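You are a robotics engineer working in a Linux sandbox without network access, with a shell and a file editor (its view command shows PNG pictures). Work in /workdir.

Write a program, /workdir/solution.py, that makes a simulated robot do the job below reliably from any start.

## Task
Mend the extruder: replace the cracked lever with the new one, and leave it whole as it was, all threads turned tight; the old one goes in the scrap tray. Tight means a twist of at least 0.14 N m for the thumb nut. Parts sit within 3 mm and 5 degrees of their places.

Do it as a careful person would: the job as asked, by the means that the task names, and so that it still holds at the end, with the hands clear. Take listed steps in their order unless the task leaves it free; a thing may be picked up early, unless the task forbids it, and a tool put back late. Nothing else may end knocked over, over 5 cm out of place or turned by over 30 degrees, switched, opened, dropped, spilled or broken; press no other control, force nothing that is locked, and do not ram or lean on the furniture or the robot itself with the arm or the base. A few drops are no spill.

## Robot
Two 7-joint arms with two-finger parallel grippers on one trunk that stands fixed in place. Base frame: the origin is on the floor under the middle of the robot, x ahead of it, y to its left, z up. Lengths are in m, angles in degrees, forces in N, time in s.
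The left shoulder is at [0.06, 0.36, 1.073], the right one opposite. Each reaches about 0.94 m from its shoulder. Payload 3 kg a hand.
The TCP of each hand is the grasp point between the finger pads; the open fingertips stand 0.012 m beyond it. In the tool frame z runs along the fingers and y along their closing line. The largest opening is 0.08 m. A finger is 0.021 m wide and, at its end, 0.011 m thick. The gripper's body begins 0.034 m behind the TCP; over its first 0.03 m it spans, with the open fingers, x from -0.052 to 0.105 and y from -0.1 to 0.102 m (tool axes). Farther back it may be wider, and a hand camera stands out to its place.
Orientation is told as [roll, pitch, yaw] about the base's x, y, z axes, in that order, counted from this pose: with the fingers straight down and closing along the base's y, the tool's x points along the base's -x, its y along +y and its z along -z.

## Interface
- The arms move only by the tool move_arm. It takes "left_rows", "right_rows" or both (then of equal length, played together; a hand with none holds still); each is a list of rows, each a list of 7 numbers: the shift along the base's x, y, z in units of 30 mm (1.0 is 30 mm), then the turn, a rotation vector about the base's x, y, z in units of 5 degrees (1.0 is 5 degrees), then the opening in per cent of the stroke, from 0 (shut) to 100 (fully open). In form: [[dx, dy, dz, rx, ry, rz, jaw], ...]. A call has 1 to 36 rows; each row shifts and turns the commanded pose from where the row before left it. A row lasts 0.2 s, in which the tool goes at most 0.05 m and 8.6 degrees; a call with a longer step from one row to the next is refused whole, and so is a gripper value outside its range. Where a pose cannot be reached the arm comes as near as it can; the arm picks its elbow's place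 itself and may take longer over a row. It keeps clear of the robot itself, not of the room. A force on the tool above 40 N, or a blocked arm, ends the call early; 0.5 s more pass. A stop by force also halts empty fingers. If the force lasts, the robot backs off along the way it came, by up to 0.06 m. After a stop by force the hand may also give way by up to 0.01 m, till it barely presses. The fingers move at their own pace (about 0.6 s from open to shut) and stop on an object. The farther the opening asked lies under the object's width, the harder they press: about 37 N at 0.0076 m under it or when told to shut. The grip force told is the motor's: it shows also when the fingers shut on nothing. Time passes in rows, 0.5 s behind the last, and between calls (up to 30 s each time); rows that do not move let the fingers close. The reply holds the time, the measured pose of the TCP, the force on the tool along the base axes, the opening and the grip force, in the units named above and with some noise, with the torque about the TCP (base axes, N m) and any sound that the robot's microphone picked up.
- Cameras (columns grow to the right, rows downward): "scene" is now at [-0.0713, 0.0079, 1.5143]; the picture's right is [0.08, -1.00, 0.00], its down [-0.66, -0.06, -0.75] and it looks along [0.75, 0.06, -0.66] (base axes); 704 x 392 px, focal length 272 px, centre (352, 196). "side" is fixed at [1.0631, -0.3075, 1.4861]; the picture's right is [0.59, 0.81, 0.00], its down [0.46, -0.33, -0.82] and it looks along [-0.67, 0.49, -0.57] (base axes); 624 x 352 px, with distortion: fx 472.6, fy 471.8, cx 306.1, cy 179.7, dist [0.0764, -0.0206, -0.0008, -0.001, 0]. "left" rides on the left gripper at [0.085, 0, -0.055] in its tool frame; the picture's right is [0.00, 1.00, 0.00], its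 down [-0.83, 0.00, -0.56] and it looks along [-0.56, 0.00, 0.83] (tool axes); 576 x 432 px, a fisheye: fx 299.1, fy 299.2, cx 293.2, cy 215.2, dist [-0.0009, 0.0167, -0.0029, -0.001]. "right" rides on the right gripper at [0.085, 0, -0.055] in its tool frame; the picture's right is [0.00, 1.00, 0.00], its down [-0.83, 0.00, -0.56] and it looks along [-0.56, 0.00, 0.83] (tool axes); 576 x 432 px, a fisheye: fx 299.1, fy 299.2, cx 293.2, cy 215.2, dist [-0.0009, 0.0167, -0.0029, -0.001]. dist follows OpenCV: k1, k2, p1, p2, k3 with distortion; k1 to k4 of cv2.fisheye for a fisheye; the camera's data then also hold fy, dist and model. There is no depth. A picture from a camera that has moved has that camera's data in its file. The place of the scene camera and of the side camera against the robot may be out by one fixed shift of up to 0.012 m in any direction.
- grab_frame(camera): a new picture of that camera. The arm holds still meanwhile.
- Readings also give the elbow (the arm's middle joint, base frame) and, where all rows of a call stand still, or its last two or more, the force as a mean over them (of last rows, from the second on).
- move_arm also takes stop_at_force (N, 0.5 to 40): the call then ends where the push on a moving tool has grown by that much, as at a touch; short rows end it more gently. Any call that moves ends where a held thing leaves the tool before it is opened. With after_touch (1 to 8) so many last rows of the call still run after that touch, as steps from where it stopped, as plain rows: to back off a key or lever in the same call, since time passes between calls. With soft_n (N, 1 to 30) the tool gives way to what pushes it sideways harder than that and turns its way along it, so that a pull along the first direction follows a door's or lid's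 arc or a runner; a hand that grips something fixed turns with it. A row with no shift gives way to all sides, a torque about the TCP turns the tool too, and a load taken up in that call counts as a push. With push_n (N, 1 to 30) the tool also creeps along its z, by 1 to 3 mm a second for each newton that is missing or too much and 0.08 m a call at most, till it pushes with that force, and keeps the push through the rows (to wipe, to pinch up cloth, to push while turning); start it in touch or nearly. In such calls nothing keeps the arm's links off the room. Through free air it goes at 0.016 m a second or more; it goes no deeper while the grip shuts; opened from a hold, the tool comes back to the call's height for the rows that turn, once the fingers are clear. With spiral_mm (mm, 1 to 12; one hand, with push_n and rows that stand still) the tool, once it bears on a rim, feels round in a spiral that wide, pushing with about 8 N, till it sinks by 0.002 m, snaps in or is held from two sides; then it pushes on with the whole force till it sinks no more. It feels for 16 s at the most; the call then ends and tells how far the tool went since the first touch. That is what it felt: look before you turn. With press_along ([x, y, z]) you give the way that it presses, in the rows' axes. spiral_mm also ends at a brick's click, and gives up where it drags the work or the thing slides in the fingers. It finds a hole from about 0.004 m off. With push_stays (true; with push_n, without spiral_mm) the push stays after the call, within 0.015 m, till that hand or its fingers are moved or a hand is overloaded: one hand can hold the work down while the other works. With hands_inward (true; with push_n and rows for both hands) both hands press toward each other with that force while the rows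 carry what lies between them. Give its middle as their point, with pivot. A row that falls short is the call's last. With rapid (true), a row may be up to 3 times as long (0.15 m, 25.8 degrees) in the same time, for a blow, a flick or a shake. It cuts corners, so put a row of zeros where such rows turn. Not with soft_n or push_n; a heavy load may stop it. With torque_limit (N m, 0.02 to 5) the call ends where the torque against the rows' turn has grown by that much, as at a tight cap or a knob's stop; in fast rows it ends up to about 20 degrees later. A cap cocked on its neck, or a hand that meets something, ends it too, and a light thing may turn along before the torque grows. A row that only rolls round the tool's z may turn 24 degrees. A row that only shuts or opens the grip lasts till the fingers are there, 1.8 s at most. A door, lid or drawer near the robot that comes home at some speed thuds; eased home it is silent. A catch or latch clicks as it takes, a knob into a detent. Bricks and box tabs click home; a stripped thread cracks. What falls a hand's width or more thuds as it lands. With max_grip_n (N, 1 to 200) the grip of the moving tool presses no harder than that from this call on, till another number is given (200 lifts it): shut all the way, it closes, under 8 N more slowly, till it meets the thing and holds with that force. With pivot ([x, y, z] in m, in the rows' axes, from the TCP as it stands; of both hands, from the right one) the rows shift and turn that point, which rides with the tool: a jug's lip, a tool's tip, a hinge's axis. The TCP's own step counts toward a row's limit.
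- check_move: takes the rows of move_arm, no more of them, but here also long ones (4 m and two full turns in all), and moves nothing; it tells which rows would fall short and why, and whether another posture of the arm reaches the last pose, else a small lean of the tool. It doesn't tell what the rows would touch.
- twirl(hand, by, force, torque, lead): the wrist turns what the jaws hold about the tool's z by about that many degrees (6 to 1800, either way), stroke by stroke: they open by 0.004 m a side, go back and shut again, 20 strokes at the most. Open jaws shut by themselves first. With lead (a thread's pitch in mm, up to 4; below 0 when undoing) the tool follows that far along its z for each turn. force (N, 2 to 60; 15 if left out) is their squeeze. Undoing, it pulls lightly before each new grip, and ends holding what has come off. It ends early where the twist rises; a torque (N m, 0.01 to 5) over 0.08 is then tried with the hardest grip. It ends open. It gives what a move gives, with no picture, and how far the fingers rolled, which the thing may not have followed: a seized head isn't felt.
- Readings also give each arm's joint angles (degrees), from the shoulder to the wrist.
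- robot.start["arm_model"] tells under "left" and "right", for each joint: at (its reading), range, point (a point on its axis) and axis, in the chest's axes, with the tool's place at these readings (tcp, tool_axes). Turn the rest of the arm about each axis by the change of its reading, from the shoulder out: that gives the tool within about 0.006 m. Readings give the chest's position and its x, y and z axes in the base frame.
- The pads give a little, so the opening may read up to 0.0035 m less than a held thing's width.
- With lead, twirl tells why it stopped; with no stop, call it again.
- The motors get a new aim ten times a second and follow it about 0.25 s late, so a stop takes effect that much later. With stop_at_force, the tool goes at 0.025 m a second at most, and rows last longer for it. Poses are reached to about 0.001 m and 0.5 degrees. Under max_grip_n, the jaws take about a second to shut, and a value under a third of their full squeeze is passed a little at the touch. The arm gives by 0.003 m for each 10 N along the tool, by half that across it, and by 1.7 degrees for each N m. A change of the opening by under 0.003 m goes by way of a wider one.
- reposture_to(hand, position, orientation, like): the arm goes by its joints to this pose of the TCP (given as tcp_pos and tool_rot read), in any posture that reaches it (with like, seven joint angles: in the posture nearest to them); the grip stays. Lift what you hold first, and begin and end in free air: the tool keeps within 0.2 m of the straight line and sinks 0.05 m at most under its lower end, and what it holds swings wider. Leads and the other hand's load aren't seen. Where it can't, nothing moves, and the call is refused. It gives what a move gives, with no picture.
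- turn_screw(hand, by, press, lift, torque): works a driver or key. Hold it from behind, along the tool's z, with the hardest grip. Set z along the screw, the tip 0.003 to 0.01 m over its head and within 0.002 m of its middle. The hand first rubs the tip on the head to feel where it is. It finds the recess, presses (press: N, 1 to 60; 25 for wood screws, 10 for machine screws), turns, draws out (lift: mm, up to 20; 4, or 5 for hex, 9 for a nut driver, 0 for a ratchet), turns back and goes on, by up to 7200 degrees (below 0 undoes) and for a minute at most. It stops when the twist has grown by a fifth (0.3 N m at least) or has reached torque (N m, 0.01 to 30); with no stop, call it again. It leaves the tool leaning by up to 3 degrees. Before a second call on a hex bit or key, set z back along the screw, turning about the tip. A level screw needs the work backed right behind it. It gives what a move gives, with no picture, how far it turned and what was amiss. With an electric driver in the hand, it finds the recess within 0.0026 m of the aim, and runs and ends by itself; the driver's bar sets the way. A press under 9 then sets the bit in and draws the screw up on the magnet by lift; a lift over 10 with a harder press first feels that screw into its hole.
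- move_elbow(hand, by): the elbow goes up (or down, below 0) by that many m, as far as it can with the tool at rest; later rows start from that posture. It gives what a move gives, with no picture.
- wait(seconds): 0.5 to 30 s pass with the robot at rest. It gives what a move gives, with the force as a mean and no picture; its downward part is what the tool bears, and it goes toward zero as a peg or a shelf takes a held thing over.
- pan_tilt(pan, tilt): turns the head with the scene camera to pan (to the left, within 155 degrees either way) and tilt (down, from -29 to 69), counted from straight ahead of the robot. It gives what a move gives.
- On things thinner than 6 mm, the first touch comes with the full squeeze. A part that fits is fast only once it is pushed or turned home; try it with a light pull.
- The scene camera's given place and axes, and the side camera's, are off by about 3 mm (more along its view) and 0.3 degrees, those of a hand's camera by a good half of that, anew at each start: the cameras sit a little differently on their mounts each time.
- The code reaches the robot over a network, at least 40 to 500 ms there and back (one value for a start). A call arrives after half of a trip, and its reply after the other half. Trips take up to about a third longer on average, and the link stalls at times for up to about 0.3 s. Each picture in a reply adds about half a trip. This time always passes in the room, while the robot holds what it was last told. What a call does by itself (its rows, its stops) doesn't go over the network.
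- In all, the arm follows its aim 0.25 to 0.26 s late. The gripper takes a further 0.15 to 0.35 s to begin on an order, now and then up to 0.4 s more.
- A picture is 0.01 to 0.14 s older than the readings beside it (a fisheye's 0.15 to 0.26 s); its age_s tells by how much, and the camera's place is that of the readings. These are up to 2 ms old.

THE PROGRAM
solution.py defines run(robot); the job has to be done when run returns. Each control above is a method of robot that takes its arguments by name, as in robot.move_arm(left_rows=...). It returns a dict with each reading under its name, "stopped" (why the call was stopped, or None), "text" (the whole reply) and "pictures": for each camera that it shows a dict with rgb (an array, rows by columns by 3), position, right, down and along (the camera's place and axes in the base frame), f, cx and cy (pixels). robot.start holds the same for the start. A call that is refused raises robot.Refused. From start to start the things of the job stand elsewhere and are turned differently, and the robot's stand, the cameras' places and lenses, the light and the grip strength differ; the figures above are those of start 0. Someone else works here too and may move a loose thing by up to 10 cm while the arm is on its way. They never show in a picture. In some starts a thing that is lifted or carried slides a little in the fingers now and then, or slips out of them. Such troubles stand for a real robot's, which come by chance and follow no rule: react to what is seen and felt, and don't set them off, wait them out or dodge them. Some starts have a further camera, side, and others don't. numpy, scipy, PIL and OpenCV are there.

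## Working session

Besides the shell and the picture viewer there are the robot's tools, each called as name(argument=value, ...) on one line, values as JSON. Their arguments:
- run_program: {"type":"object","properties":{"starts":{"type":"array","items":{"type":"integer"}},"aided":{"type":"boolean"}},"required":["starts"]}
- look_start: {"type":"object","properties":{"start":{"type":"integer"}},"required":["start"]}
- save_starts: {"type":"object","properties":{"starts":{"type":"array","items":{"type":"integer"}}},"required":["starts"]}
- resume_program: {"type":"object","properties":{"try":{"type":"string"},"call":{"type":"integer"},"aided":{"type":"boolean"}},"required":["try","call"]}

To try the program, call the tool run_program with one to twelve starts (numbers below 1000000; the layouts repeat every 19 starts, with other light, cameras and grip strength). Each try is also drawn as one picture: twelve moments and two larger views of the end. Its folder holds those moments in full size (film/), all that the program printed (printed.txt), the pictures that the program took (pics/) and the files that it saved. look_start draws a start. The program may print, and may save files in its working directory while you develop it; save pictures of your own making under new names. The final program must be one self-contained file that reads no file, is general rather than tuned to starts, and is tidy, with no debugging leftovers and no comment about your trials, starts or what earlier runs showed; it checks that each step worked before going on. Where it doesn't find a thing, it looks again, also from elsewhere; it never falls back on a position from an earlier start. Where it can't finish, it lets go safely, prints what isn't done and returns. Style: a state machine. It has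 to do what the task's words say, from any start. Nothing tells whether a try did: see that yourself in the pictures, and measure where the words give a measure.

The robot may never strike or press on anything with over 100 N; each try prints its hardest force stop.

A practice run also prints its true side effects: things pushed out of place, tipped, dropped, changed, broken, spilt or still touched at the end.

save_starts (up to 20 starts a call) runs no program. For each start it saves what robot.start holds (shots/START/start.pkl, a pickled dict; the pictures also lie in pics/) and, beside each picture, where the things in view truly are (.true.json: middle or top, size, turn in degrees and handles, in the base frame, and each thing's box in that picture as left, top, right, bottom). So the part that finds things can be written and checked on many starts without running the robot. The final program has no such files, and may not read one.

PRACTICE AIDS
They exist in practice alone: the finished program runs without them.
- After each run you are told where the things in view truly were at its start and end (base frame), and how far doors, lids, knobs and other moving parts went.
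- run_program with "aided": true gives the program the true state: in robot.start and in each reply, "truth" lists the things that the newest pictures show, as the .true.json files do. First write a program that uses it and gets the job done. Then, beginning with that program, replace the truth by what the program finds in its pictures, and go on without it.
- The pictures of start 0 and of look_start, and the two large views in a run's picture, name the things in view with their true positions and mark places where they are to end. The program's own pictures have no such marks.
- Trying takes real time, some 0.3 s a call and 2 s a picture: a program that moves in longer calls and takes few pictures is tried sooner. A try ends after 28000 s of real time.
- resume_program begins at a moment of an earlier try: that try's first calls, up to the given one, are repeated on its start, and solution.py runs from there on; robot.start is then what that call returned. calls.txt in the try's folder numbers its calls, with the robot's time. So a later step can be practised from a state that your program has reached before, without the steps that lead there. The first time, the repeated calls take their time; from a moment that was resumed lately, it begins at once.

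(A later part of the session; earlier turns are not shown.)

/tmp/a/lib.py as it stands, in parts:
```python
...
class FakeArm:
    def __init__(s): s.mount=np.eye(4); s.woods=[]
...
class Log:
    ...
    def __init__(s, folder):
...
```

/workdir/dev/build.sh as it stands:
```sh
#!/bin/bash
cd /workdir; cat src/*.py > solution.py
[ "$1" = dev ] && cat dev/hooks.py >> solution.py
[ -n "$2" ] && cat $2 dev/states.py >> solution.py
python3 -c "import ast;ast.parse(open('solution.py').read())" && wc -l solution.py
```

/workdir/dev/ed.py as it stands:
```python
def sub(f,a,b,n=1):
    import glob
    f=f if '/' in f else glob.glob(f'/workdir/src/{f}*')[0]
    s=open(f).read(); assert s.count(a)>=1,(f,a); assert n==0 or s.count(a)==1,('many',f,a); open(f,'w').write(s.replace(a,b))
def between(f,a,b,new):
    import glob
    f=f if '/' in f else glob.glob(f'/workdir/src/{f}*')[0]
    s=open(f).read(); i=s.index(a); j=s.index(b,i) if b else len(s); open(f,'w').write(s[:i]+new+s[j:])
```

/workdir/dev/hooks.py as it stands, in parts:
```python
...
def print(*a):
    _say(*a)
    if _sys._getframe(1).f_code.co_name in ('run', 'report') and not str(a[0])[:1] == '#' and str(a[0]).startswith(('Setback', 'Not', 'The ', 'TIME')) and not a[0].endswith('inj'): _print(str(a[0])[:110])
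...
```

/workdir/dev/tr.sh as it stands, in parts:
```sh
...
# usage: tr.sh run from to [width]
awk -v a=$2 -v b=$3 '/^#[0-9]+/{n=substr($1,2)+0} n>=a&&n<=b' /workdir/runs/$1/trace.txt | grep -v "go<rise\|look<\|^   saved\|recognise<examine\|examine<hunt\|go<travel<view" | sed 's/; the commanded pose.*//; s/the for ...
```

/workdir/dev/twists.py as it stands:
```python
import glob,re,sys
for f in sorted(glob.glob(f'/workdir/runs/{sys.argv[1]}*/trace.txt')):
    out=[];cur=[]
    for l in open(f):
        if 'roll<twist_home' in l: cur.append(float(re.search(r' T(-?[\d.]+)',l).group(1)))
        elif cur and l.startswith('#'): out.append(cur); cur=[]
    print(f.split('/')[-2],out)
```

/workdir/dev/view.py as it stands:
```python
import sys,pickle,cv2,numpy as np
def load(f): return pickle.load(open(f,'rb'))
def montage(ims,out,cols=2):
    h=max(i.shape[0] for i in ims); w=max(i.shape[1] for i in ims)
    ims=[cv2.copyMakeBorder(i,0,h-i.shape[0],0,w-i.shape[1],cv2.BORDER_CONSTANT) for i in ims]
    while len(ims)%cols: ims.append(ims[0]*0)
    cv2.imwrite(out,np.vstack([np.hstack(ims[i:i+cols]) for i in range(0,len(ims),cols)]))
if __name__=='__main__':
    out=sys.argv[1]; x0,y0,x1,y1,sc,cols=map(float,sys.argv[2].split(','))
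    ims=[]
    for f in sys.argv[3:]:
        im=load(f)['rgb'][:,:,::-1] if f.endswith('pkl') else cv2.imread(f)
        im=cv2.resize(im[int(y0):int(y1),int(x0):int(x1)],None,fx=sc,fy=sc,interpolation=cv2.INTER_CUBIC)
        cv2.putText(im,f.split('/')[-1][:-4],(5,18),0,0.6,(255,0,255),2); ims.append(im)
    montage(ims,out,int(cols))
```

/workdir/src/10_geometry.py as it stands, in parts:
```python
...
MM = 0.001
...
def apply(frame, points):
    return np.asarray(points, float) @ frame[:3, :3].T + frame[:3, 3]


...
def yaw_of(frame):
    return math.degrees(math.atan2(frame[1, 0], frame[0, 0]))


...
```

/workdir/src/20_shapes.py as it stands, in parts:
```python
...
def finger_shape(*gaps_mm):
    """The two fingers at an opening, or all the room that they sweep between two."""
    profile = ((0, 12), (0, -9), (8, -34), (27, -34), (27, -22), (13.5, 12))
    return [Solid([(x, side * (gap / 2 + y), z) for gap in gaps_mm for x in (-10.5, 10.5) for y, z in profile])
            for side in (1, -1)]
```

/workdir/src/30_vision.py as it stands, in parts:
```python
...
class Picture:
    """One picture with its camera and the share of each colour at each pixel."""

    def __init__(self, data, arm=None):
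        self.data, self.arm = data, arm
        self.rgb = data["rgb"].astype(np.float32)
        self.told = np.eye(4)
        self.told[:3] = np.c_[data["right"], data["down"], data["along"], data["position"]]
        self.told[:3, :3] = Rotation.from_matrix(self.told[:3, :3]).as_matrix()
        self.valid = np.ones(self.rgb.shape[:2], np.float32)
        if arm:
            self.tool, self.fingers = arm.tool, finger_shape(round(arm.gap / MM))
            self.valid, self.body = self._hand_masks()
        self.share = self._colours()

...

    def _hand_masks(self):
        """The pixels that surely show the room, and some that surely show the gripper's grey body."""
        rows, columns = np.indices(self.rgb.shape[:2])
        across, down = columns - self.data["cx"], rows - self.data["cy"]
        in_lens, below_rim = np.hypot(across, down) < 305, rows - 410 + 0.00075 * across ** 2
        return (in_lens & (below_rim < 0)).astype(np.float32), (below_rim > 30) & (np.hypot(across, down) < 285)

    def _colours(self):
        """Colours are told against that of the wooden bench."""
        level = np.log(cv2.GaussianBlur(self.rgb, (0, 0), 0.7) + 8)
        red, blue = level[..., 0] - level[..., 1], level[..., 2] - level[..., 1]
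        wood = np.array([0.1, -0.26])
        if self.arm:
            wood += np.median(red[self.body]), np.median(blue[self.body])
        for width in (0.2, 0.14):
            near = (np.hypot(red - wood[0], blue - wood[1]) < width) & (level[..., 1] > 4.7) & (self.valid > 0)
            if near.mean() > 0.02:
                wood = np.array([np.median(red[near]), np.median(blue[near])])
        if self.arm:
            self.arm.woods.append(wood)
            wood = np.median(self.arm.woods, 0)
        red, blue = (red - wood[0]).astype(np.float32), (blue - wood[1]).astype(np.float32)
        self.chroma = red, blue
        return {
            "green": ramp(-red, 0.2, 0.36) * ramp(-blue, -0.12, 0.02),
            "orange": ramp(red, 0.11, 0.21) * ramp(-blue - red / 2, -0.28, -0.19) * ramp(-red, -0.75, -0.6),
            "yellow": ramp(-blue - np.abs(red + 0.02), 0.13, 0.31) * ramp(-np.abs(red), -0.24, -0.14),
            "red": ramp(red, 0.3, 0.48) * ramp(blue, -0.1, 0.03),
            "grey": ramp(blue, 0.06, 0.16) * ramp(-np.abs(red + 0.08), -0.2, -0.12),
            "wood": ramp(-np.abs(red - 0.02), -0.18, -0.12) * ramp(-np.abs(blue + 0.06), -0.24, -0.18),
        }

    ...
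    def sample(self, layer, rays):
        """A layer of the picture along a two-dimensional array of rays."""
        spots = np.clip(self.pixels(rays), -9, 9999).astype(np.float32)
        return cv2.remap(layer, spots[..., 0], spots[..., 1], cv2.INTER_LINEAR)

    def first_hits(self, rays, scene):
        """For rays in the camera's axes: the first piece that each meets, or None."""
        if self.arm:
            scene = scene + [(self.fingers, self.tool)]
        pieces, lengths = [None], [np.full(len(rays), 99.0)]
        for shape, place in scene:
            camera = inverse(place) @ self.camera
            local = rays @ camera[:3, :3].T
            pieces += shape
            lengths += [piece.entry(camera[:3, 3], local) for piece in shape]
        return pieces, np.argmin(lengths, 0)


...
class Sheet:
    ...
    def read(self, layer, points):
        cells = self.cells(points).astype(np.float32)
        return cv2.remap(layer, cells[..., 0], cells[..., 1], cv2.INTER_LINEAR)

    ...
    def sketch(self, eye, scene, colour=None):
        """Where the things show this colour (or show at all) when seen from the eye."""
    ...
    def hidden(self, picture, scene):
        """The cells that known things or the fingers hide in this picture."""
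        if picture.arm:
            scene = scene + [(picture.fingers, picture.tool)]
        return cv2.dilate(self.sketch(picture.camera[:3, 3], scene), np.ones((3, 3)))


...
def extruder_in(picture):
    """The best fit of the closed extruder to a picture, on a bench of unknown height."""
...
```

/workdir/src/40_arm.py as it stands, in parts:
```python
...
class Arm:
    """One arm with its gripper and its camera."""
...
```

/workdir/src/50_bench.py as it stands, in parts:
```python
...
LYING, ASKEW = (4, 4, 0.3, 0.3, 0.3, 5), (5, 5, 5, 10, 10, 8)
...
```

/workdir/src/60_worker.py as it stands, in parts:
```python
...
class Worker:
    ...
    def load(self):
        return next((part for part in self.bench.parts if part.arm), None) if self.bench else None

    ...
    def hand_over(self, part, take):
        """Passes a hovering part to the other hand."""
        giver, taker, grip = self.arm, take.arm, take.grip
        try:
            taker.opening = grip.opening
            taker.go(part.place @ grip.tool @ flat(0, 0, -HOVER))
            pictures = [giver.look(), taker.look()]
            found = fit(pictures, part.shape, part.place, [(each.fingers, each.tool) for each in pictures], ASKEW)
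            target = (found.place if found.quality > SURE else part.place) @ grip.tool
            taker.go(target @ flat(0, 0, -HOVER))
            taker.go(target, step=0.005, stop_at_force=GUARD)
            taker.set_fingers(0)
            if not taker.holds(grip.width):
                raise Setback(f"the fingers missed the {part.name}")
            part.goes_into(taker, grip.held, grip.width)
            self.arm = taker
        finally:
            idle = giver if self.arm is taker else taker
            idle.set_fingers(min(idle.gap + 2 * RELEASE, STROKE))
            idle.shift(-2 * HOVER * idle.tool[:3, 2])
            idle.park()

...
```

```bash
cd /workdir; python3 - <<'E'
exec(open('dev/ed.py').read())
between('30','    def __init__(self, data, arm=None):','    def _hand_masks(self):','''    def __init__(self, data, arm):
        self.data, self.arm = data, arm
        self.rgb = data["rgb"].astype(np.float32)
        self.told = np.eye(4)
        self.told[:3] = np.c_[data["right"], data["down"], data["along"], data["position"]]
        self.told[:3, :3] = Rotation.from_matrix(self.told[:3, :3]).as_matrix()
        self.fingers = finger_shape(round(arm.gap / MM)), arm.tool
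        self.valid, self.body = self._hand_masks()
        self.share = self._colours()

    @property
    def camera(self):
        return self.told @ self.arm.mount

''')
sub('30','"""One picture with its camera and the share of each colour at each pixel."""','"""One picture of a hand\'s camera, with the share of each colour at each pixel."""')
sub('30','''        wood = np.array([0.1, -0.26])
        if self.arm:
            wood += np.median(red[self.body]), np.median(blue[self.body])
''','''        wood = np.array([np.median(red[self.body]) + 0.1, np.median(blue[self.body]) - 0.26])
''')
sub('30','''        if self.arm:
            self.arm.woods.append(wood)
            wood = np.median(self.arm.woods, 0)
''','''        self.arm.woods.append(wood)
        wood = np.median(self.arm.woods, 0)
''')
sub('30','        self.chroma = red, blue\n','')
sub('30','''        if self.arm:
            scene = scene + [(self.fingers, self.tool)]
        pieces, lengths = [None], [np.full(len(rays), 99.0)]
        for shape, place in scene:
''','''        pieces, lengths = [None], [np.full(len(rays), 99.0)]
        for shape, place in [*scene, self.fingers]:
''')
sub('30','''        if picture.arm:
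            scene = scene + [(picture.fingers, picture.tool)]
        return cv2.dilate(self.sketch(picture.camera[:3, 3], scene), np.ones((3, 3)))''','''        return cv2.dilate(self.sketch(picture.camera[:3, 3], [*scene, picture.fingers]), np.ones((3, 3)))''')
sub('60','[(each.fingers, each.tool) for each in pictures], ASKEW)','[each.fingers for each in pictures], ASKEW)')
E
grep -n "picture\.tool\|each\.tool\|\.fingers" src/*.py
cat > dev/t38.py <<'E'
exec(open('dev/lib.py').read())
class R: pass
for n in sys.argv[1:]:
    st=pickle.load(open(f'shots/{n}/start.pkl','rb')); r=R(); r.start=st; o=n
    import json
    tr=[t for f in glob.glob(f'shots/{n}/pics/*.true.json') for t in (lambda j: j if isinstance(j,list) else j.get('things',[]))(json.load(open(f))) if t.get('name')=='extruder cover']
    for side in ('left','right'):
        d=st['pictures'][side]; a=Arm(r,side); place,q,_=extruder_in(Picture(d,a))
        o+=f" | {d.get('model')} {d['rgb'].shape[:2]} f{d['f']:.0f} c{d['cx']:.0f},{d['cy']:.0f} m{d['rgb'].mean():.0f} q{q:.2f}"
        if q>0.7 and tr: o+=f" err {np.linalg.norm(apply(place,(0,0,0.075))-tr[0]['centre'])*1000:.0f} yaw {yaw_of(place):.0f}"
    print(o,flush=True)
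E
python3 dev/t38.py 1003 2517 7741 12345 23456 34567 45678 56789 67890 78901 > /tmp/a.txt 2>&1 & python3 dev/t38.py 123456 234567 345678 456789 567890 678901 789012 890123 901234 999983 > /tmp/b.txt 2>&1; wait; cat /tmp/a.txt /tmp/b.txt
```

```text
src/30_vision.py:15:        self.fingers = finger_shape(round(arm.gap / MM)), arm.tool
src/30_vision.py:73:        for shape, place in [*scene, self.fingers]:
src/30_vision.py:293:        return cv2.dilate(self.sketch(picture.camera[:3, 3], [*scene, picture.fingers]), np.ones((3, 3)))
src/60_worker.py:334:            found = fit(pictures, part.shape, part.place, [each.fingers for each in pictures], ASKEW)
1003 | fisheye (432, 576) f299 c293,215 m118 q0.92 err 2 yaw -135 | fisheye (432, 576) f299 c293,215 m107 q0.86 err 3 yaw -135
2517 | fisheye (432, 576) f299 c293,215 m130 q0.91 err 3 yaw -135 | fisheye (432, 576) f299 c293,215 m113 q0.93 err 4 yaw -135
7741 | fisheye (432, 576) f299 c293,215 m125 q0.88 err 4 yaw -135 | fisheye (432, 576) f299 c293,215 m124 q0.88 err 5 yaw -135
12345 | fisheye (432, 576) f299 c293,215 m121 q0.89 err 3 yaw -135 | fisheye (432, 576) f299 c293,215 m124 q0.91 err 2 yaw -135
23456 | fisheye (432, 576) f299 c293,215 m140 q0.85 err 6 yaw -135 | fisheye (432, 576) f299 c293,215 m104 q0.87 err 5 yaw -135
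34567 | fisheye (432, 576) f299 c293,215 m119 q0.88 err 2 yaw -135 | fisheye (432, 576) f299 c293,215 m114 q0.90 err 5 yaw -135
45678 | fisheye (432, 576) f299 c293,215 m138 q0.88 err 3 yaw -135 | fisheye (432, 576) f299 c293,215 m124 q0.89 err 4 yaw -135
56789 | fisheye (432, 576) f299 c293,215 m124 q0.89 err 4 yaw -135 | fisheye (432, 576) f299 c293,215 m102 q0.91 err 2 yaw -135
67890 | fisheye (432, 576) f299 c293,215 m128 q0.91 err 7 yaw -135 | fisheye (432, 576) f299 c293,215 m103 q0.94 err 3 yaw -135
78901 | fisheye (432, 576) f299 c293,215 m121 q0.91 err 1 yaw -135 | fisheye (432, 576) f299 c293,215 m81 q0.91 err 4 yaw -135
123456 | fisheye (432, 576) f299 c293,215 m130 q0.86 err 6 yaw -135 | fisheye (432, 576) f299 c293,215 m111 q0.85 err 3 yaw -135
234567 | fisheye (432, 576) f299 c293,215 m137 q0.90 err 4 yaw -135 | fisheye (432, 576) f299 c293,215 m102 q0.91 err 2 yaw -135
345678 | fisheye (432, 576) f299 c293,215 m134 q0.89 err 3 yaw -135 | fisheye (432, 576) f299 c293,215 m121 q0.92 err 3 yaw -135
456789 | fisheye (432, 576) f299 c293,215 m142 q0.78 err 2 yaw -135 | fisheye (432, 576) f299 c293,215 m112 q0.92 err 4 yaw -135
567890 | fisheye (432, 576) f299 c293,215 m132 q0.90 err 3 yaw -135 | fisheye (432, 576) f299 c293,215 m116 q0.90 err 2 yaw -135
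678901 | fisheye (432, 576) f299 c293,215 m115 q0.94 err 4 yaw -134 | fisheye (432, 576) f299 c293,215 m105 q0.91 err 4 yaw -135
789012 | fisheye (432, 576) f299 c293,215 m126 q0.91 err 2 yaw -135 | fisheye (432, 576) f299 c293,215 m107 q0.90 err 3 yaw -135
890123 | fisheye (432, 576) f299 c293,215 m111 q0.90 err 1 yaw -135 | fisheye (432, 576) f299 c293,215 m123 q0.91 err 6 yaw -135
901234 | fisheye (432, 576) f299 c293,215 m134 q0.95 err 6 yaw -135 | fisheye (432, 576) f299 c293,215 m107 q0.90 err 5 yaw -135
999983 | fisheye (432, 576) f299 c293,215 m118 q0.88 err 6 yaw -135 | fisheye (432, 576) f299 c293,215 m103 q0.92 err 3 yaw -135
```

```bash
cd /workdir; python3 - <<'E'
exec(open('dev/ed.py').read())
between('30','        """Where rays, given in the camera\'s axes, fall in the picture."""','    def sample(self','''        """Where rays, given in the camera's axes, fall in the fisheye's picture."""
        data, k = self.data, self.data["dist"]
        x, y, z = np.moveaxis(rays, -1, 0)
        radius = np.hypot(x, y) + 1e-12
        angle = np.minimum(np.arctan2(radius, z), 1.4)
        square = angle * angle
        scale = angle * (1 + square * (k[0] + square * (k[1] + square * (k[2] + square * k[3])))) / radius
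        return np.stack([data["cx"] + data["f"] * x * scale, data["cy"] + data["fy"] * y * scale], -1)

''')
E
python3 dev/t38.py 1003; cp -r src src_bak_ctx9b; dev/build.sh dev
```

```text
1003 | fisheye (432, 576) f299 c293,215 m118 q0.92 err 2 yaw -135 | fisheye (432, 576) f299 c293,215 m107 q0.86 err 3 yaw -135
2147 solution.py
```

run_program(starts=[100,101,102,103,104,105,106,71,72,73,76,77])

```text
start 100: the program ran to its end; ended at 804 s after 391 calls; force stops 0; side effects: none; picture: runs/040_start100/film.png
truly, at the start (base frame, m): new lever middle [0.832, 0.05, 0.906], turned 163.0 degrees; extruder cover middle [0.737, 0.013, 0.975], turned -135.0 degrees; thumb nut middle [0.747, 0.045, 0.979], turned -135.0 degrees; thumb nut middle [0.704, 0.003, 0.979], turned -135.0 degrees; cracked lever middle [0.733, -0.009, 0.96], turned -135.0 degrees; scrap tray top [0.769, -0.136, 0.904], turned -142.0 degrees; scrap tray middle [0.769, -0.136, 0.911], turned -142.0 degrees
truly, at the end (base frame, m): new lever middle [0.733, -0.009, 0.96], turned -135.0 degrees; extruder cover middle [0.738, 0.013, 0.975], turned -135.0 degrees; drive gear middle [0.734, 0.016, 0.96], turned -135.0 degrees; thumb nut middle [0.747, 0.045, 0.979], turned -162.0 degrees; thumb nut middle [0.704, 0.003, 0.979], turned -140.0 degrees; cracked lever middle [0.77, -0.133, 0.91], turned -142.0 degrees; scrap tray top [0.769, -0.136, 0.904], turned -142.0 degrees
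Setback (undo the thumb nuts): the thumb nut has slipped out
The extruder is mended.

start 101: the program ran to its end; ended at 668 s after 356 calls; force stops 0; side effects: none; picture: runs/040_start101/film.png
truly, at the start (base frame, m): new lever middle [0.467, -0.15, 0.906], turned -44.0 degrees; extruder cover middle [0.595, -0.058, 0.975], turned -135.0 degrees; thumb nut middle [0.605, -0.025, 0.979], turned -135.0 degrees; thumb nut middle [0.563, -0.068, 0.979], turned -135.0 degrees; cracked lever middle [0.592, -0.08, 0.96], turned -135.0 degrees; scrap tray top [0.602, -0.165, 0.904], turned -138.0 degrees; scrap tray middle [0.602, -0.165, 0.911], turned -138.0 degrees; cleaning cloth middle [0.725, -0.332, 0.901]
truly, at the end (base frame, m): new lever middle [0.592, -0.08, 0.96], turned -135.0 degrees; extruder cover middle [0.596, -0.058, 0.975], turned -135.0 degrees; thumb nut middle [0.605, -0.025, 0.979], turned -61.0 degrees; thumb nut middle [0.563, -0.068, 0.979], turned -62.0 degrees; cracked lever middle [0.602, -0.164, 0.91], turned -138.0 degrees; scrap tray top [0.602, -0.165, 0.904], turned -138.0 degrees
Setback (tighten the thumb nuts): the fingers missed the thumb nut
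The extruder is mended.

start 102: the program ran to its end; ended at 661 s after 335 calls; force stops 0; side effects: none; picture: runs/040_start102/film.png
truly, at the start (base frame, m): new lever middle [0.711, 0.047, 0.906], turned -43.0 degrees; extruder cover middle [0.631, 0.119, 0.975], turned -135.0 degrees; thumb nut middle [0.641, 0.151, 0.979], turned -135.0 degrees; thumb nut middle [0.598, 0.109, 0.979], turned -135.0 degrees; cracked lever middle [0.627, 0.097, 0.96], turned -135.0 degrees; scrap tray top [0.547, 0.018, 0.904], turned -9.0 degrees; glass cleaner bottle trigger middle [0.843, -0.346, 1.08], turned to -0.0 degrees (shut 0.0, open 20.0); scrap tray middle [0.547, 0.018, 0.911], turned -9.0 degrees; cleaning cloth middle [0.76, -0.155, 0.901]; glass cleaner bottle middle [0.856, -0.318, 1.012], turned 65.0 degrees; printed cube middle [0.795, 0.004, 0.91], turned 13.0 degrees
truly, at the end (base frame, m): new lever middle [0.627, 0.097, 0.96], turned -135.0 degrees; extruder cover middle [0.631, 0.118, 0.975], turned -135.0 degrees; drive gear middle [0.628, 0.122, 0.96], turned -135.0 degrees; thumb nut middle [0.641, 0.151, 0.979], turned -52.0 degrees; thumb nut middle [0.598, 0.109, 0.979], turned -74.0 degrees; cracked lever middle [0.548, 0.018, 0.91], turned 171.0 degrees; scrap tray top [0.547, 0.018, 0.904], turned -9.0 degrees; measuring jug middle [0.637, -0.65, 1.032], turned 15.0 degrees
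truly, parts that move: glass cleaner bottle trigger turns from 0 (shut) to 20 (open) degrees: -0 at the start, -0 to -0 on the way, -0 at the end
The extruder is mended.

start 103: the program ran to its end; ended at 674 s after 349 calls; force stops 0; side effects: none; picture: runs/040_start103/film.png
truly, at the start (base frame, m): new lever middle [0.552, -0.028, 0.906], turned -2.0 degrees; extruder cover middle [0.666, 0.084, 0.975], turned -135.0 degrees; thumb nut middle [0.676, 0.116, 0.979], turned -135.0 degrees; thumb nut middle [0.634, 0.074, 0.979], turned -135.0 degrees; cracked lever middle [0.663, 0.062, 0.96], turned -135.0 degrees; scrap tray top [0.72, -0.03, 0.904], turned -135.0 degrees; glass cleaner bottle trigger middle [0.878, -0.381, 1.08], turned to -0.0 degrees (shut 0.0, open 20.0); scrap tray middle [0.72, -0.03, 0.911], turned -135.0 degrees; cleaning cloth middle [0.796, -0.191, 0.901]
truly, at the end (base frame, m): new lever middle [0.662, 0.062, 0.96], turned -136.0 degrees; extruder cover middle [0.666, 0.083, 0.975], turned -135.0 degrees; drive gear middle [0.663, 0.086, 0.96], turned -135.0 degrees; thumb nut middle [0.676, 0.116, 0.979], turned -63.0 degrees; thumb nut middle [0.634, 0.074, 0.979], turned 37.0 degrees; cracked lever middle [0.721, -0.028, 0.91], turned -135.0 degrees; scrap tray top [0.72, -0.03, 0.904], turned -135.0 degrees
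truly, parts that move: glass cleaner bottle trigger turns from 0 (shut) to 20 (open) degrees: -0 at the start, -0 to -0 on the way, -0 at the end
The extruder is mended.

start 104: the program ran to its end; ended at 658 s after 344 calls; force stops 0; side effects: none; picture: runs/040_start104/film.png
truly, at the start (base frame, m): new lever middle [0.58, 0.118, 0.906], turned -108.0 degrees; extruder cover middle [0.631, 0.048, 0.975], turned -135.0 degrees; drive gear middle [0.628, 0.051, 0.96], turned -135.0 degrees; thumb nut middle [0.641, 0.081, 0.979], turned -135.0 degrees; thumb nut middle [0.598, 0.038, 0.979], turned -135.0 degrees; cracked lever middle [0.627, 0.026, 0.96], turned -135.0 degrees; scrap tray top [0.639, -0.074, 0.904], turned -143.0 degrees; scrap tray middle [0.639, -0.074, 0.911], turned -143.0 degrees; cleaning cloth middle [0.76, -0.226, 0.901]; glass cleaner bottle trigger middle [0.843, -0.417, 1.08], turned to -0.0 degrees (shut 0.0, open 20.0)
truly, at the end (base frame, m): new lever middle [0.627, 0.026, 0.96], turned -135.0 degrees; extruder cover middle [0.631, 0.048, 0.975], turned -135.0 degrees; drive gear middle [0.628, 0.051, 0.96], turned -135.0 degrees; thumb nut middle [0.641, 0.081, 0.979], turned -59.0 degrees; thumb nut middle [0.598, 0.038, 0.979], turned -74.0 degrees; cracked lever middle [0.641, -0.072, 0.91], turned -144.0 degrees; scrap tray top [0.639, -0.074, 0.904], turned -143.0 degrees
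truly, parts that move: glass cleaner bottle trigger turns from 0 (shut) to 20 (open) degrees: -0 at the start, -0 to -0 on the way, -0 at the end
The extruder is mended.

start 105: the program ran to its end; ended at 671 s after 350 calls; force stops 0; side effects: none; picture: runs/040_start105/film.png
truly, at the start (base frame, m): new lever middle [0.79, 0.159, 0.906], turned 0.0 degrees; extruder cover middle [0.701, 0.048, 0.975], turned -135.0 degrees; thumb nut middle [0.711, 0.081, 0.979], turned -135.0 degrees; thumb nut middle [0.669, 0.038, 0.979], turned -135.0 degrees; cracked lever middle [0.698, 0.026, 0.96], turned -135.0 degrees; scrap tray top [0.739, -0.062, 0.904], turned 52.0 degrees; scrap tray middle [0.739, -0.062, 0.911], turned 52.0 degrees; cleaning cloth middle [0.831, -0.226, 0.901]; glass cleaner bottle trigger middle [0.913, -0.417, 1.08], turned to -0.0 degrees (shut 0.0, open 20.0); printed cube middle [0.866, -0.067, 0.91], turned 13.0 degrees; glass cleaner bottle middle [0.926, -0.389, 1.012], turned 65.0 degrees; printed cube middle [0.909, -0.109, 0.91], turned 50.0 degrees; printed knob middle [0.972, -0.159, 0.913], turned 87.0 degrees; sanding block middle [0.933, -0.042, 0.915], turned -55.0 degrees
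truly, at the end (base frame, m): new lever middle [0.698, 0.026, 0.96], turned -135.0 degrees; extruder cover middle [0.701, 0.048, 0.975], turned -135.0 degrees; drive gear middle [0.699, 0.051, 0.96], turned -135.0 degrees; thumb nut middle [0.711, 0.081, 0.979], turned -61.0 degrees; thumb nut middle [0.669, 0.038, 0.979], turned -72.0 degrees; cracked lever middle [0.739, -0.059, 0.91], turned -128.0 degrees; scrap tray top [0.739, -0.062, 0.904], turned 52.0 degrees
truly, parts that move: glass cleaner bottle trigger turns from 0 (shut) to 20 (open) degrees: -0 at the start, -0 to -0 on the way, -0 at the end
The extruder is mended.

start 106: the program ran to its end; ended at 1462 s after 685 calls; force stops 0; side effects: none; picture: runs/040_start106/film.png
truly, at the start (base frame, m): new lever middle [0.651, 0.08, 0.906], turned -44.0 degrees; extruder cover middle [0.595, 0.013, 0.975], turned -135.0 degrees; thumb nut middle [0.605, 0.045, 0.979], turned -135.0 degrees; thumb nut middle [0.563, 0.003, 0.979], turned -135.0 degrees; cracked lever middle [0.592, -0.009, 0.96], turned -135.0 degrees; scrap tray top [0.518, -0.084, 0.904], turned 83.0 degrees; scrap tray middle [0.518, -0.084, 0.911], turned 83.0 degrees; cleaning cloth middle [0.725, -0.261, 0.901]; glass cleaner bottle trigger middle [0.807, -0.452, 1.08], turned to -0.0 degrees (shut 0.0, open 20.0); printed cube middle [0.76, -0.103, 0.91], turned 13.0 degrees; glass cleaner bottle middle [0.82, -0.424, 1.012], turned 65.0 degrees; printed cube middle [0.803, -0.145, 0.91], turned 50.0 degrees
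truly, at the end (base frame, m): new lever middle [0.593, -0.01, 0.96], turned -134.0 degrees; extruder cover middle [0.596, 0.012, 0.975], turned -135.0 degrees; drive gear middle [0.593, 0.016, 0.96], turned -135.0 degrees; thumb nut middle [0.605, 0.045, 0.979], turned -18.0 degrees; thumb nut middle [0.563, 0.003, 0.979], turned 29.0 degrees; cracked lever middle [0.516, -0.082, 0.91], turned -96.0 degrees; scrap tray top [0.518, -0.084, 0.904], turned 83.0 degrees
truly, parts that move: glass cleaner bottle trigger turns from 0 (shut) to 20 (open) degrees: -0 at the start, -0 to -0 on the way, -0 at the end; clip lever turns from 0 (shut) to 35 (open) degrees: -0 at the start, -0 to -0 on the way, -0 at the end
Setback (undo the thumb nuts): stopped in row 13 (left hand): the held thing left the tool; the commanded pose
Setback (undo the thumb nuts): stopped in row 24 (left hand): the held thing left the tool; the commanded pose
Setback (fit the new lever): the new lever is not where it was
Setback (fit the new lever): the new lever is not where it was
Setback (fit the new lever): the new lever is not where it was
Setback (refit the cover): the cover does not go onto its pins
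Setback (refit the cover): the cover does not go onto its pins
Setback (tighten the thumb nuts): the thumb nut is not where it was
The extruder is mended.

start 71: the program ran to its end; ended at 622 s after 336 calls; force stops 0; side effects: none; picture: runs/040_start71/film.png
truly, at the start (base frame, m): new lever middle [0.67, 0.124, 0.906], turned 31.0 degrees; extruder cover middle [0.595, 0.013, 0.975], turned -135.0 degrees; drive gear middle [0.593, 0.016, 0.96], turned -135.0 degrees; thumb nut middle [0.605, 0.045, 0.979], turned -135.0 degrees; thumb nut middle [0.563, 0.003, 0.979], turned -135.0 degrees; cracked lever middle [0.592, -0.009, 0.96], turned -135.0 degrees; scrap tray top [0.614, -0.138, 0.904], turned -117.0 degrees; scrap tray middle [0.614, -0.138, 0.911], turned -117.0 degrees; glass cleaner bottle trigger middle [0.807, -0.452, 1.08], turned to -0.0 degrees (shut 0.0, open 20.0); cleaning cloth middle [0.725, -0.261, 0.901]; printed bracket middle [0.866, -0.01, 0.92], turned -61.0 degrees; glass cleaner bottle middle [0.82, -0.424, 1.012], turned 65.0 degrees; printed cube middle [0.76, -0.102, 0.91], turned 13.0 degrees; printed gear middle [0.916, 0.039, 0.904], turned -135.0 degrees; sanding block middle [0.827, -0.078, 0.915], turned -55.0 degrees; printed cube middle [0.803, -0.145, 0.91], turned 50.0 degrees
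truly, at the end (base frame, m): new lever middle [0.592, -0.009, 0.96], turned -135.0 degrees; extruder cover middle [0.596, 0.013, 0.975], turned -135.0 degrees; drive gear middle [0.593, 0.016, 0.96], turned -135.0 degrees; thumb nut middle [0.605, 0.045, 0.979], turned -119.0 degrees; thumb nut middle [0.563, 0.003, 0.979], turned -77.0 degrees; cracked lever middle [0.613, -0.135, 0.91], turned -117.0 degrees; scrap tray top [0.614, -0.138, 0.904], turned -117.0 degrees
truly, parts that move: glass cleaner bottle trigger turns from 0 (shut) to 20 (open) degrees: -0 at the start, -0 to -0 on the way, -0 at the end
The extruder is mended.

start 72: the program ran to its end; ended at 589 s after 336 calls; force stops 0; side effects: none; picture: runs/040_start72/film.png
truly, at the start (base frame, m): new lever middle [0.506, 0.037, 0.906], turned -80.0 degrees; extruder cover middle [0.631, 0.119, 0.975], turned -135.0 degrees; drive gear middle [0.628, 0.122, 0.96], turned -135.0 degrees; thumb nut middle [0.641, 0.151, 0.979], turned -135.0 degrees; thumb nut middle [0.598, 0.109, 0.979], turned -135.0 degrees; cracked lever middle [0.627, 0.097, 0.96], turned -135.0 degrees; scrap tray top [0.652, -0.017, 0.904], turned -2.0 degrees; glass cleaner bottle trigger middle [0.843, -0.346, 1.08], turned to -0.0 degrees (shut 0.0, open 20.0); cleaning cloth middle [0.76, -0.155, 0.901]; scrap tray middle [0.652, -0.017, 0.911], turned -2.0 degrees; glass cleaner bottle middle [0.856, -0.318, 1.012], turned 65.0 degrees; printed cube middle [0.795, 0.004, 0.91], turned 13.0 degrees; printed cube middle [0.838, -0.039, 0.91], turned 50.0 degrees; printed knob middle [0.902, -0.088, 0.913], turned 87.0 degrees; printed block middle [0.919, -0.212, 0.917], turned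 -135.0 degrees; sanding block middle [0.863, 0.028, 0.915], turned -55.0 degrees
truly, at the end (base frame, m): new lever middle [0.627, 0.097, 0.96], turned -134.0 degrees; extruder cover middle [0.631, 0.119, 0.975], turned -135.0 degrees; drive gear middle [0.628, 0.122, 0.96], turned -135.0 degrees; thumb nut middle [0.641, 0.151, 0.979], turned -52.0 degrees; thumb nut middle [0.598, 0.109, 0.979], turned -99.0 degrees; cracked lever middle [0.649, -0.019, 0.91], turned -2.0 degrees; scrap tray top [0.652, -0.017, 0.904], turned -2.0 degrees; measuring jug middle [0.637, -0.65, 1.032], turned 15.0 degrees
truly, parts that move: glass cleaner bottle trigger turns from 0 (shut) to 20 (open) degrees: -0 at the start, -0 to -0 on the way, -0 at the end
The extruder is mended.

start 73: the program ran to its end; ended at 622 s after 358 calls; force stops 0; side effects: none; picture: runs/040_start73/film.png
truly, at the start (base frame, m): new lever middle [0.567, -0.073, 0.906], turned 95.0 degrees; extruder cover middle [0.701, 0.048, 0.975], turned -135.0 degrees; drive gear middle [0.699, 0.051, 0.96], turned -135.0 degrees; thumb nut middle [0.711, 0.081, 0.979], turned -135.0 degrees; thumb nut middle [0.669, 0.038, 0.979], turned -135.0 degrees; cracked lever middle [0.698, 0.026, 0.96], turned -135.0 degrees; scrap tray top [0.677, -0.123, 0.904], turned -128.0 degrees; scrap tray middle [0.677, -0.123, 0.911], turned -128.0 degrees; cleaning cloth middle [0.831, -0.226, 0.901]; glass cleaner bottle trigger middle [0.913, -0.417, 1.08], turned to -0.0 degrees (shut 0.0, open 20.0); printed cube middle [0.866, -0.067, 0.91], turned 13.0 degrees; printed cube middle [0.909, -0.109, 0.91], turned 50.0 degrees; glass cleaner bottle middle [0.926, -0.389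, 1.012], turned 65.0 degrees; sanding block middle [0.933, -0.042, 0.915], turned -55.0 degrees; printed knob middle [0.972, -0.159, 0.913], turned 87.0 degrees
truly, at the end (base frame, m): new lever middle [0.698, 0.026, 0.96], turned -135.0 degrees; extruder cover middle [0.702, 0.049, 0.975], turned -135.0 degrees; drive gear middle [0.699, 0.051, 0.96], turned -135.0 degrees; thumb nut middle [0.711, 0.081, 0.979], turned -61.0 degrees; thumb nut middle [0.669, 0.038, 0.979], turned -73.0 degrees; cracked lever middle [0.678, -0.121, 0.91], turned -128.0 degrees; scrap tray top [0.677, -0.123, 0.904], turned -128.0 degrees
truly, parts that move: glass cleaner bottle trigger turns from 0 (shut) to 20 (open) degrees: -0 at the start, -0 to -0 on the way, -0 at the end
Setback (lift off the cover): the cover did not come up
The extruder is mended.

start 76: the program ran to its end; ended at 608 s after 333 calls; force stops 0; side effects: none; picture: runs/040_start76/film.png
truly, at the start (base frame, m): new lever middle [0.526, -0.016, 0.906], turned -168.0 degrees; extruder cover middle [0.666, 0.084, 0.975], turned -135.0 degrees; thumb nut middle [0.676, 0.116, 0.979], turned -135.0 degrees; thumb nut middle [0.634, 0.074, 0.979], turned -135.0 degrees; cracked lever middle [0.663, 0.062, 0.96], turned -135.0 degrees; scrap tray top [0.617, -0.06, 0.904], turned -132.0 degrees; scrap tray middle [0.617, -0.06, 0.911], turned -132.0 degrees; cleaning cloth middle [0.796, -0.191, 0.901]; glass cleaner bottle trigger middle [0.878, -0.381, 1.08], turned to -0.0 degrees (shut 0.0, open 20.0); printed cube middle [0.831, -0.032, 0.91], turned 13.0 degrees; printed cube middle [0.873, -0.074, 0.91], turned 50.0 degrees; glass cleaner bottle middle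 [0.891, -0.353, 1.012], turned 65.0 degrees
truly, at the end (base frame, m): new lever middle [0.663, 0.061, 0.96], turned -134.0 degrees; extruder cover middle [0.666, 0.084, 0.975], turned -136.0 degrees; drive gear middle [0.663, 0.086, 0.96], turned -135.0 degrees; thumb nut middle [0.676, 0.116, 0.979], turned -53.0 degrees; thumb nut middle [0.634, 0.074, 0.979], turned -70.0 degrees; cracked lever middle [0.618, -0.058, 0.91], turned -132.0 degrees; scrap tray top [0.617, -0.06, 0.904], turned -132.0 degrees
truly, parts that move: glass cleaner bottle trigger turns from 0 (shut) to 20 (open) degrees: -0 at the start, -0 to -0 on the way, -0 at the end
The extruder is mended.

start 77: the program ran to its end; ended at 649 s after 329 calls; force stops 0; side effects: none; picture: runs/040_start77/film.png
truly, at the start (base frame, m): new lever middle [0.549, -0.001, 0.906], turned -92.0 degrees; extruder cover middle [0.631, 0.048, 0.975], turned -135.0 degrees; drive gear middle [0.628, 0.051, 0.96], turned -135.0 degrees; thumb nut middle [0.641, 0.081, 0.979], turned -135.0 degrees; thumb nut middle [0.598, 0.038, 0.979], turned -135.0 degrees; cracked lever middle [0.627, 0.026, 0.96], turned -135.0 degrees; scrap tray top [0.669, -0.103, 0.904], turned -128.0 degrees; glass cleaner bottle trigger middle [0.843, -0.417, 1.08], turned to -0.0 degrees (shut 0.0, open 20.0); scrap tray middle [0.669, -0.103, 0.911], turned -128.0 degrees; cleaning cloth middle [0.76, -0.226, 0.901]; glass cleaner bottle middle [0.856, -0.389, 1.012], turned 65.0 degrees; printed cube middle [0.795, -0.067, 0.91], turned 13.0 degrees; printed bracket middle [0.902, 0.025, 0.92], turned -61.0 degrees; printed cube middle [0.838, -0.11, 0.91], turned 50.0 degrees
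truly, at the end (base frame, m): new lever middle [0.627, 0.026, 0.96], turned -135.0 degrees; extruder cover middle [0.631, 0.048, 0.975], turned -135.0 degrees; drive gear middle [0.628, 0.051, 0.96], turned -135.0 degrees; thumb nut middle [0.641, 0.081, 0.979], turned -64.0 degrees; thumb nut middle [0.598, 0.038, 0.979], turned -68.0 degrees; cracked lever middle [0.668, -0.099, 0.91], turned -128.0 degrees; scrap tray top [0.669, -0.103, 0.904], turned -128.0 degrees
truly, parts that move: glass cleaner bottle trigger turns from 0 (shut) to 20 (open) degrees: -0 at the start, -0 to -0 on the way, -0 at the end
The extruder is mended.
```

```bash
cd /workdir; python3 dev/twists.py 040; show(){ grep -B$3 -A$4 "^Setback.*$2" runs/040_start$1/trace.txt | grep -v "go<rise\|look<\|^   saved\|^Recover" | sed 's/; the commanded pose.*//; s/the force on the tool changed by as much as was asked/FORCE/; s/ j3 -\?[0-9]*//; s/  */ /g' | cut -c1-210; }; echo == 101; show 101 missed 9 6; echo == 73; show 73 "come up" 12 10
```

```text
040_start100 [[0.03, 0.18, 0.26, 0.25], [0.15, 0.15, 0.27, 0.33]]
040_start101 [[0.08, 0.16, 0.25, 0.34], [0.16, 0.09, 0.25, 0.3]]
040_start102 [[0.16, 0.25, 0.25], [0.11, 0.18, 0.35]]
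040_start103 [[0.12, 0.19, 0.19, 0.26, 0.39], [0.03, 0.23, 0.14, 0.18, 0.45]]
040_start104 [[0.22, 0.23, 0.34], [0.14, 0.2, 0.2, 0.23, 0.39]]
040_start105 [[0.12, 0.18, 0.29, 0.32], [0.07, 0.22, 0.15, 0.3, 0.43]]
040_start106 [[0.14, 0.26, 0.35], [0.13, 0.14, 0.19, 0.28, 0.42]]
040_start71 [[0.06, 0.13, 0.19, 0.34], [0.08, 0.16, 0.18, 0.16, 0.33]]
040_start72 [[0.03, 0.09, 0.21, 0.3], [0.17, 0.19, 0.27, 0.26]]
040_start73 [[0.12, 0.22, 0.23, 0.29], [0.17, 0.07, 0.21, 0.25, 0.46]]
040_start76 [[0.11, 0.27, 0.23], [0.04, 0.11, 0.18, 0.23, 0.31]]
040_start77 [[0.15, 0.23, 0.24, 0.26], [0.15, 0.23, 0.28]]
== 101
#214 397.3 R go<travel<take n11 d[109.69 -42.02 0.49] r75 | [ 716.4 -110.2 1025.2] [0.1, 0.0, 119.8] F[-0.4, 0.1, -0.5] T-0.02 g30.6/0 j7 -102
#215 401.5 R go<travel<take n6 d[ -0.41 -0.82 -83.58] r0 | [ 715.2 -111.4 942.3] [0.1, 0.0, 119.8] F[-0.6, -1.5, -0.4] T-0.01 g30.6/0 j7 -103
 fit recognise<sight<take grey q 0.96 e 1.1 at [ 716.12 -111.11 905.57] yaw 119.2 lean 0.1 moved [ 0.13 -0.08 -0.05 -0.04 -0.02 -0.6 ]
 fit recognise<sight<take grey q 0.68 e 0.4 at [ 716.57 -112.05 905.61] yaw -61.9 lean 180.0 moved [ 0.58 -1.02 -0.02 0. 0.01 -1.67]
#218 405.2 R go<take<carry_out n6 d[ 0.91 0.4 -28.43] r-1 | [ 717.1 -110.4 912.9] [-0.2, 0.3, 119.3] F[-0.1, -0.7, 0.4] T0.01 g30.6/0 j7 -103
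#219 406.3 R shift<align<take n2 d[-0.99 -0.7 0. ] r0 | [ 715.8 -111.1 912.7] [-0.2, 0.3, 119.3] F[-0.3, -0.3, 0.1] T-0.02 g30.6/0 j7 -103
#220 407.9 R shift<set_fingers<take n1 d[0. 0. 0.] r0 | [ 715.7 -111.2 912.6] [-0.2, 0.3, 119.3] F[0.19, -0.28, 0.4] T0.0 g0.1/38 j7 -103
#221 409.2 R shift<set_fingers<take n1 d[0. 0. 0.] r0 | [ 715.7 -111.2 912.6] [-0.2, 0.3, 119.3] F[0.02, 0.14, 0.19] T0.03 g30.1/0 j7 -103
Setback (tighten the thumb nuts): the fingers missed the thumb nut
Tighten the thumb nuts
#223 413.1 R go<travel<view n9 d[-0.48 -1.01 72.99] r71 | [ 715.3 -111.6 1097.8] [-0.2, -0.1, -170.0] F[0.1, 0.2, -0.6] T0.01 g79.9/0 j7 -170
#226 418.4 R go<travel<view n14 d[1.42 0.39 1.29] r-110 | [ 715.5 -111.8 1099.7] [-0.2, 0.0, 80.2] F[0.7, 0.4, -0.2] T-0.03 g79.9/0 j7 -63
== 73
Lift off the cover
 plan stopover cover 3.0s cost 8.1 left grip [-0. 14. 21.34] lean [ 0. -8. 0.] yaw 0 -> uv [-185.13 -30.5 8.4 ] 75
#131 233.0 L go<travel<take n18 d[123.15 14.49 -1.25] r-135 | [ 710.1 37.8 1023.6] [0.2, -7.9, -135.4] F[0.1, -0.5, 0.6] T-0.01 g22.8/0 j7 -105
#132 233.9 L go<travel<take n1 d[ 0.95 0.69 -7.5 ] r0 | [ 711.1 37.8 1015.4] [-0.3, -7.8, -134.7] F[-0.5, -0.4, -0.9] T0.0 g22.8/0 j7 -104
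 fit recognise<sight<take green q 0.87 e 1.3 at [701.75 47.95 974.98] yaw -135.2 lean 0.1 moved [ 0.58 -0.46 -0.17 0.1 -0.08 -0.11]
#135 237.2 L go<take<carry_out n6 d[ 0.79 -0.41 -27.68] r-0 | [712. 38.8 988.5] [-0.2, -7.9, -135.2] F[-0.3, -0.2, -0.5] T0.0 g22.8/0 j7 -105
#136 238.2 L shift<align<take n2 d[-0.41 -0.81 0. ] r0 | [711. 37.5 988.9] [-0.2, -7.8, -135.2] F[0.4, -0.1, 0.1] T-0.01 g22.8/0 j7 -105
#137 239.2 L shift<align<take n2 d[0.59 0.49 0. ] r0 | [712.1 37.6 988.5] [-0.2, -7.9, -135.2] F[-0.9, 0.4, 0.1] T0.04 g22.8/0 j7 -105
#138 240.4 L shift<set_fingers<take n1 d[0. 0. 0.] r0 | [711.9 37.6 988.6] [-0.2, -7.9, -135.2] F[-0.67, 0.58, 0.24] T-0.02 g10.7/46 j7 -105
#139 242.7 L shift<take<carry_out n7 d[ 0. 0. 20.] r0 | [ 713. 37.4 1009.7] [-0.2, -7.8, -135.2] F[-0.4, 0.6, 0.0] T-0.01 g0.0/35 j7 -105 STOP stopped in row 7 (left hand): the held thing left the tool
Setback (lift off the cover): the cover did not come up
#140 244.2 L shift<set_fingers<recover n1 d[0. 0. 0.] r0 | [ 712.9 37.3 1009.6] [-0.2, -7.9, -135.3] F[-0.34, -0.05, -0.1] T0.01 g5.8/0 j7 -105
Lift off the cover
#142 247.2 L go<travel<view n8 d[-9.62 9.65 74.85] r-55 | [ 702.7 47.2 1099.3] [0.2, 0.2, 170.0] F[0.6, -0.4, -0.6] T0.02 g79.9/0 j7 -155
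#145 252.0 L go<travel<view n14 d[ 0.48 0.55 -0.05] r110 | [ 702.7 46.9 1099.9] [-0.4, -0.3, -80.0] F[1.0, 0.8, -0.9] T0.0 g79.9/0 j7 -50
#148 256.8 L go<travel<view n14 d[ 0.18 0.05 -0.15] r110 | [ 703.4 47.8 1099.9] [0.2, 0.0, 30.5] F[0.3, -0.1, 0.1] T-0.03 g79.9/0 j7 57
```

```bash
cd /workdir; show(){ grep -B$3 -A$4 "^Setback.*$2" runs/040_start$1/trace.txt | grep -v "go<rise\|look<\|^   saved\|^Recover" | sed 's/; the commanded pose.*//; s/the force on the tool changed by as much as was asked/FORCE/; s/ j3 -\?[0-9]*//; s/  */ /g' | cut -c1-200; }; echo == 106; show 106 "lever is not where" 7 0;  show 106 "nut is not where" 5 0
```

```text
== 106
#228 444.8 R go<travel<take n27 d[-0.79 1.14 0.51] r180 | [ 644.6 -151.3 1025.5] [-0.2, 0.1, 120.1] F[-0.1, 0.8, -0.2] T0.04 g21.9/0 j7 -92
#229 448.8 R go<travel<take n6 d[ 0.61 -1.96 -84.41] r-0 | [ 644.7 -155.5 942.6] [0.2, -0.1, 120.0] F[1.6, -0.1, 0.2] T-0.02 g21.9/0 j7 -90
 fit recognise<sight<take orange q 0.34 e -0.8 at [ 626.36 -124.36 906.08] yaw -60.1 lean 0.0 moved [ 0.2 0.15 -0.02 -0.03 0.01 -0.04]
 fit recognise<sight<take orange q 0.37 e -0.6 at [ 640.43 -140.41 906.05] yaw -59.3 lean 180.0 moved [-0.08 0.05 -0.03 -0.01 -0.01 0.05]
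 fit recognise<sight<take orange q 0.37 e -0.6 at [ 636.77 -142.67 906.04] yaw -59.3 lean 0.0 moved [-0. 0. -0.03 -0.01 -0.01 -0.07]
 fit recognise<sight<take orange q 0.28 e -1.1 at [ 639.95 -139.27 906.1 ] yaw 120.1 lean 0.0 moved [-0.01 0. -0. 0.01 0. 0.04]
Setback (fit the new lever): the new lever is not where it was
--
#252 493.4 R go<travel<take n5 d[ 57.56 -42.01 0.11] r-40 | [ 648. -153.1 1023.8] [0.0, -0.2, 119.5] F[0.1, 0.4, 0.3] T-0.01 g21.5/0 j7 -90
#253 497.3 R go<travel<take n6 d[ -2.94 -0.11 -82.75] r0 | [ 642.1 -152.7 940.9] [0.0, -0.1, 120.2] F[-0.6, 0.0, -0.4] T0.03 g21.5/0 j7 -86
 fit recognise<sight<take orange q 0.32 e -0.9 at [ 626.21 -124.53 906.09] yaw -60.0 lean 0.1 moved [ 0.2 -0.08 0. -0.02 0.03 0.04]
 fit recognise<sight<take orange q 0.34 e -0.8 at [ 636.72 -142.87 906.07] yaw -59.3 lean 0.0 moved [-0. 0.06 -0.01 -0.01 -0. -0.07]
 fit recognise<sight<take orange q 0.37 e -0.6 at [ 640.64 -141.08 906.11] yaw -59.3 lean 180.0 moved [-0.38 0.65 -0.01 -0.01 -0. 0.16]
 fit recognise<sight<take orange q 0.31 e -1.0 at [ 639.71 -139.24 906.12] yaw 120.0 lean 0.0 moved [-0. -0. 0. 0.01 0. 0.05]
Setback (fit the new lever): the new lever is not where it was
--
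#276 542.2 R go<travel<take n5 d[ 56.98 -42.95 0.31] r-40 | [ 645.5 -153.4 1025.4] [0.4, -0.4, 120.0] F[0.6, -1.0, 0.7] T0.0 g22.1/0 j7 -87
#277 546.2 R go<travel<take n6 d[ -0.32 0.25 -84.67] r-0 | [ 645.3 -153.3 941. ] [0.0, -0.1, 120.2] F[0.0, -0.4, 0.2] T-0.06 g22.1/0 j7 -83
 fit recognise<sight<take orange q 0.37 e -0.7 at [ 626.38 -124.24 905.8 ] yaw -60.1 lean 0.1 moved [ 0.28 0.16 -0.01 -0.05 0.01 -0.09]
 fit recognise<sight<take orange q 0.38 e -0.6 at [ 640.58 -140.82 906.09] yaw -58.8 lean 180.0 moved [-0.25 0.37 -0.02 -0.01 -0.01 0.11]
 fit recognise<sight<take orange q 0.36 e -0.7 at [ 636.83 -143.05 906.07] yaw -58.8 lean 0.0 moved [ 0.02 -0.23 -0.01 -0.01 -0.01 0.24]
 fit recognise<sight<take orange q 0.28 e -1.1 at [ 639.99 -139.16 906.12] yaw 120.0 lean 0.0 moved [ 0.03 -0.02 0.01 0.01 0.01 -0.05]
Setback (fit the new lever): the new lever is not where it was
#498 1096.9 L go<travel<take n3 d[29.72 93.98 -0.89] r14 | [ 632.7 95.3 1025. ] [0.3, -8.3, -121.9] F[-0.1, -1.0, 0.9] T0.01 g30.6/0 j7 -96
#499 1100.4 L go<travel<take n5 d[ 0.12 -0.42 -70.63] r0 | [632.1 92.7 955.4] [-0.3, -8.1, -121.8] F[-0.7, -1.0, -0.1] T0.01 g30.6/0 j7 -94
 fit recognise<sight<take grey q 0.03 e -1.1 at [633.47 94.72 917.02] yaw -13.8 lean 0.0 moved [ 0.65 -0.16 -0. 0. 0. -0. ]
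 fit recognise<sight<take grey q 0.03 e -1.1 at [633.17 94.79 917.02] yaw 166.2 lean 180.0 moved [ 0.35 -0.09 -0. 0. 0. 0. ]
Setback (tighten the thumb nuts): the thumb nut is not where it was
```

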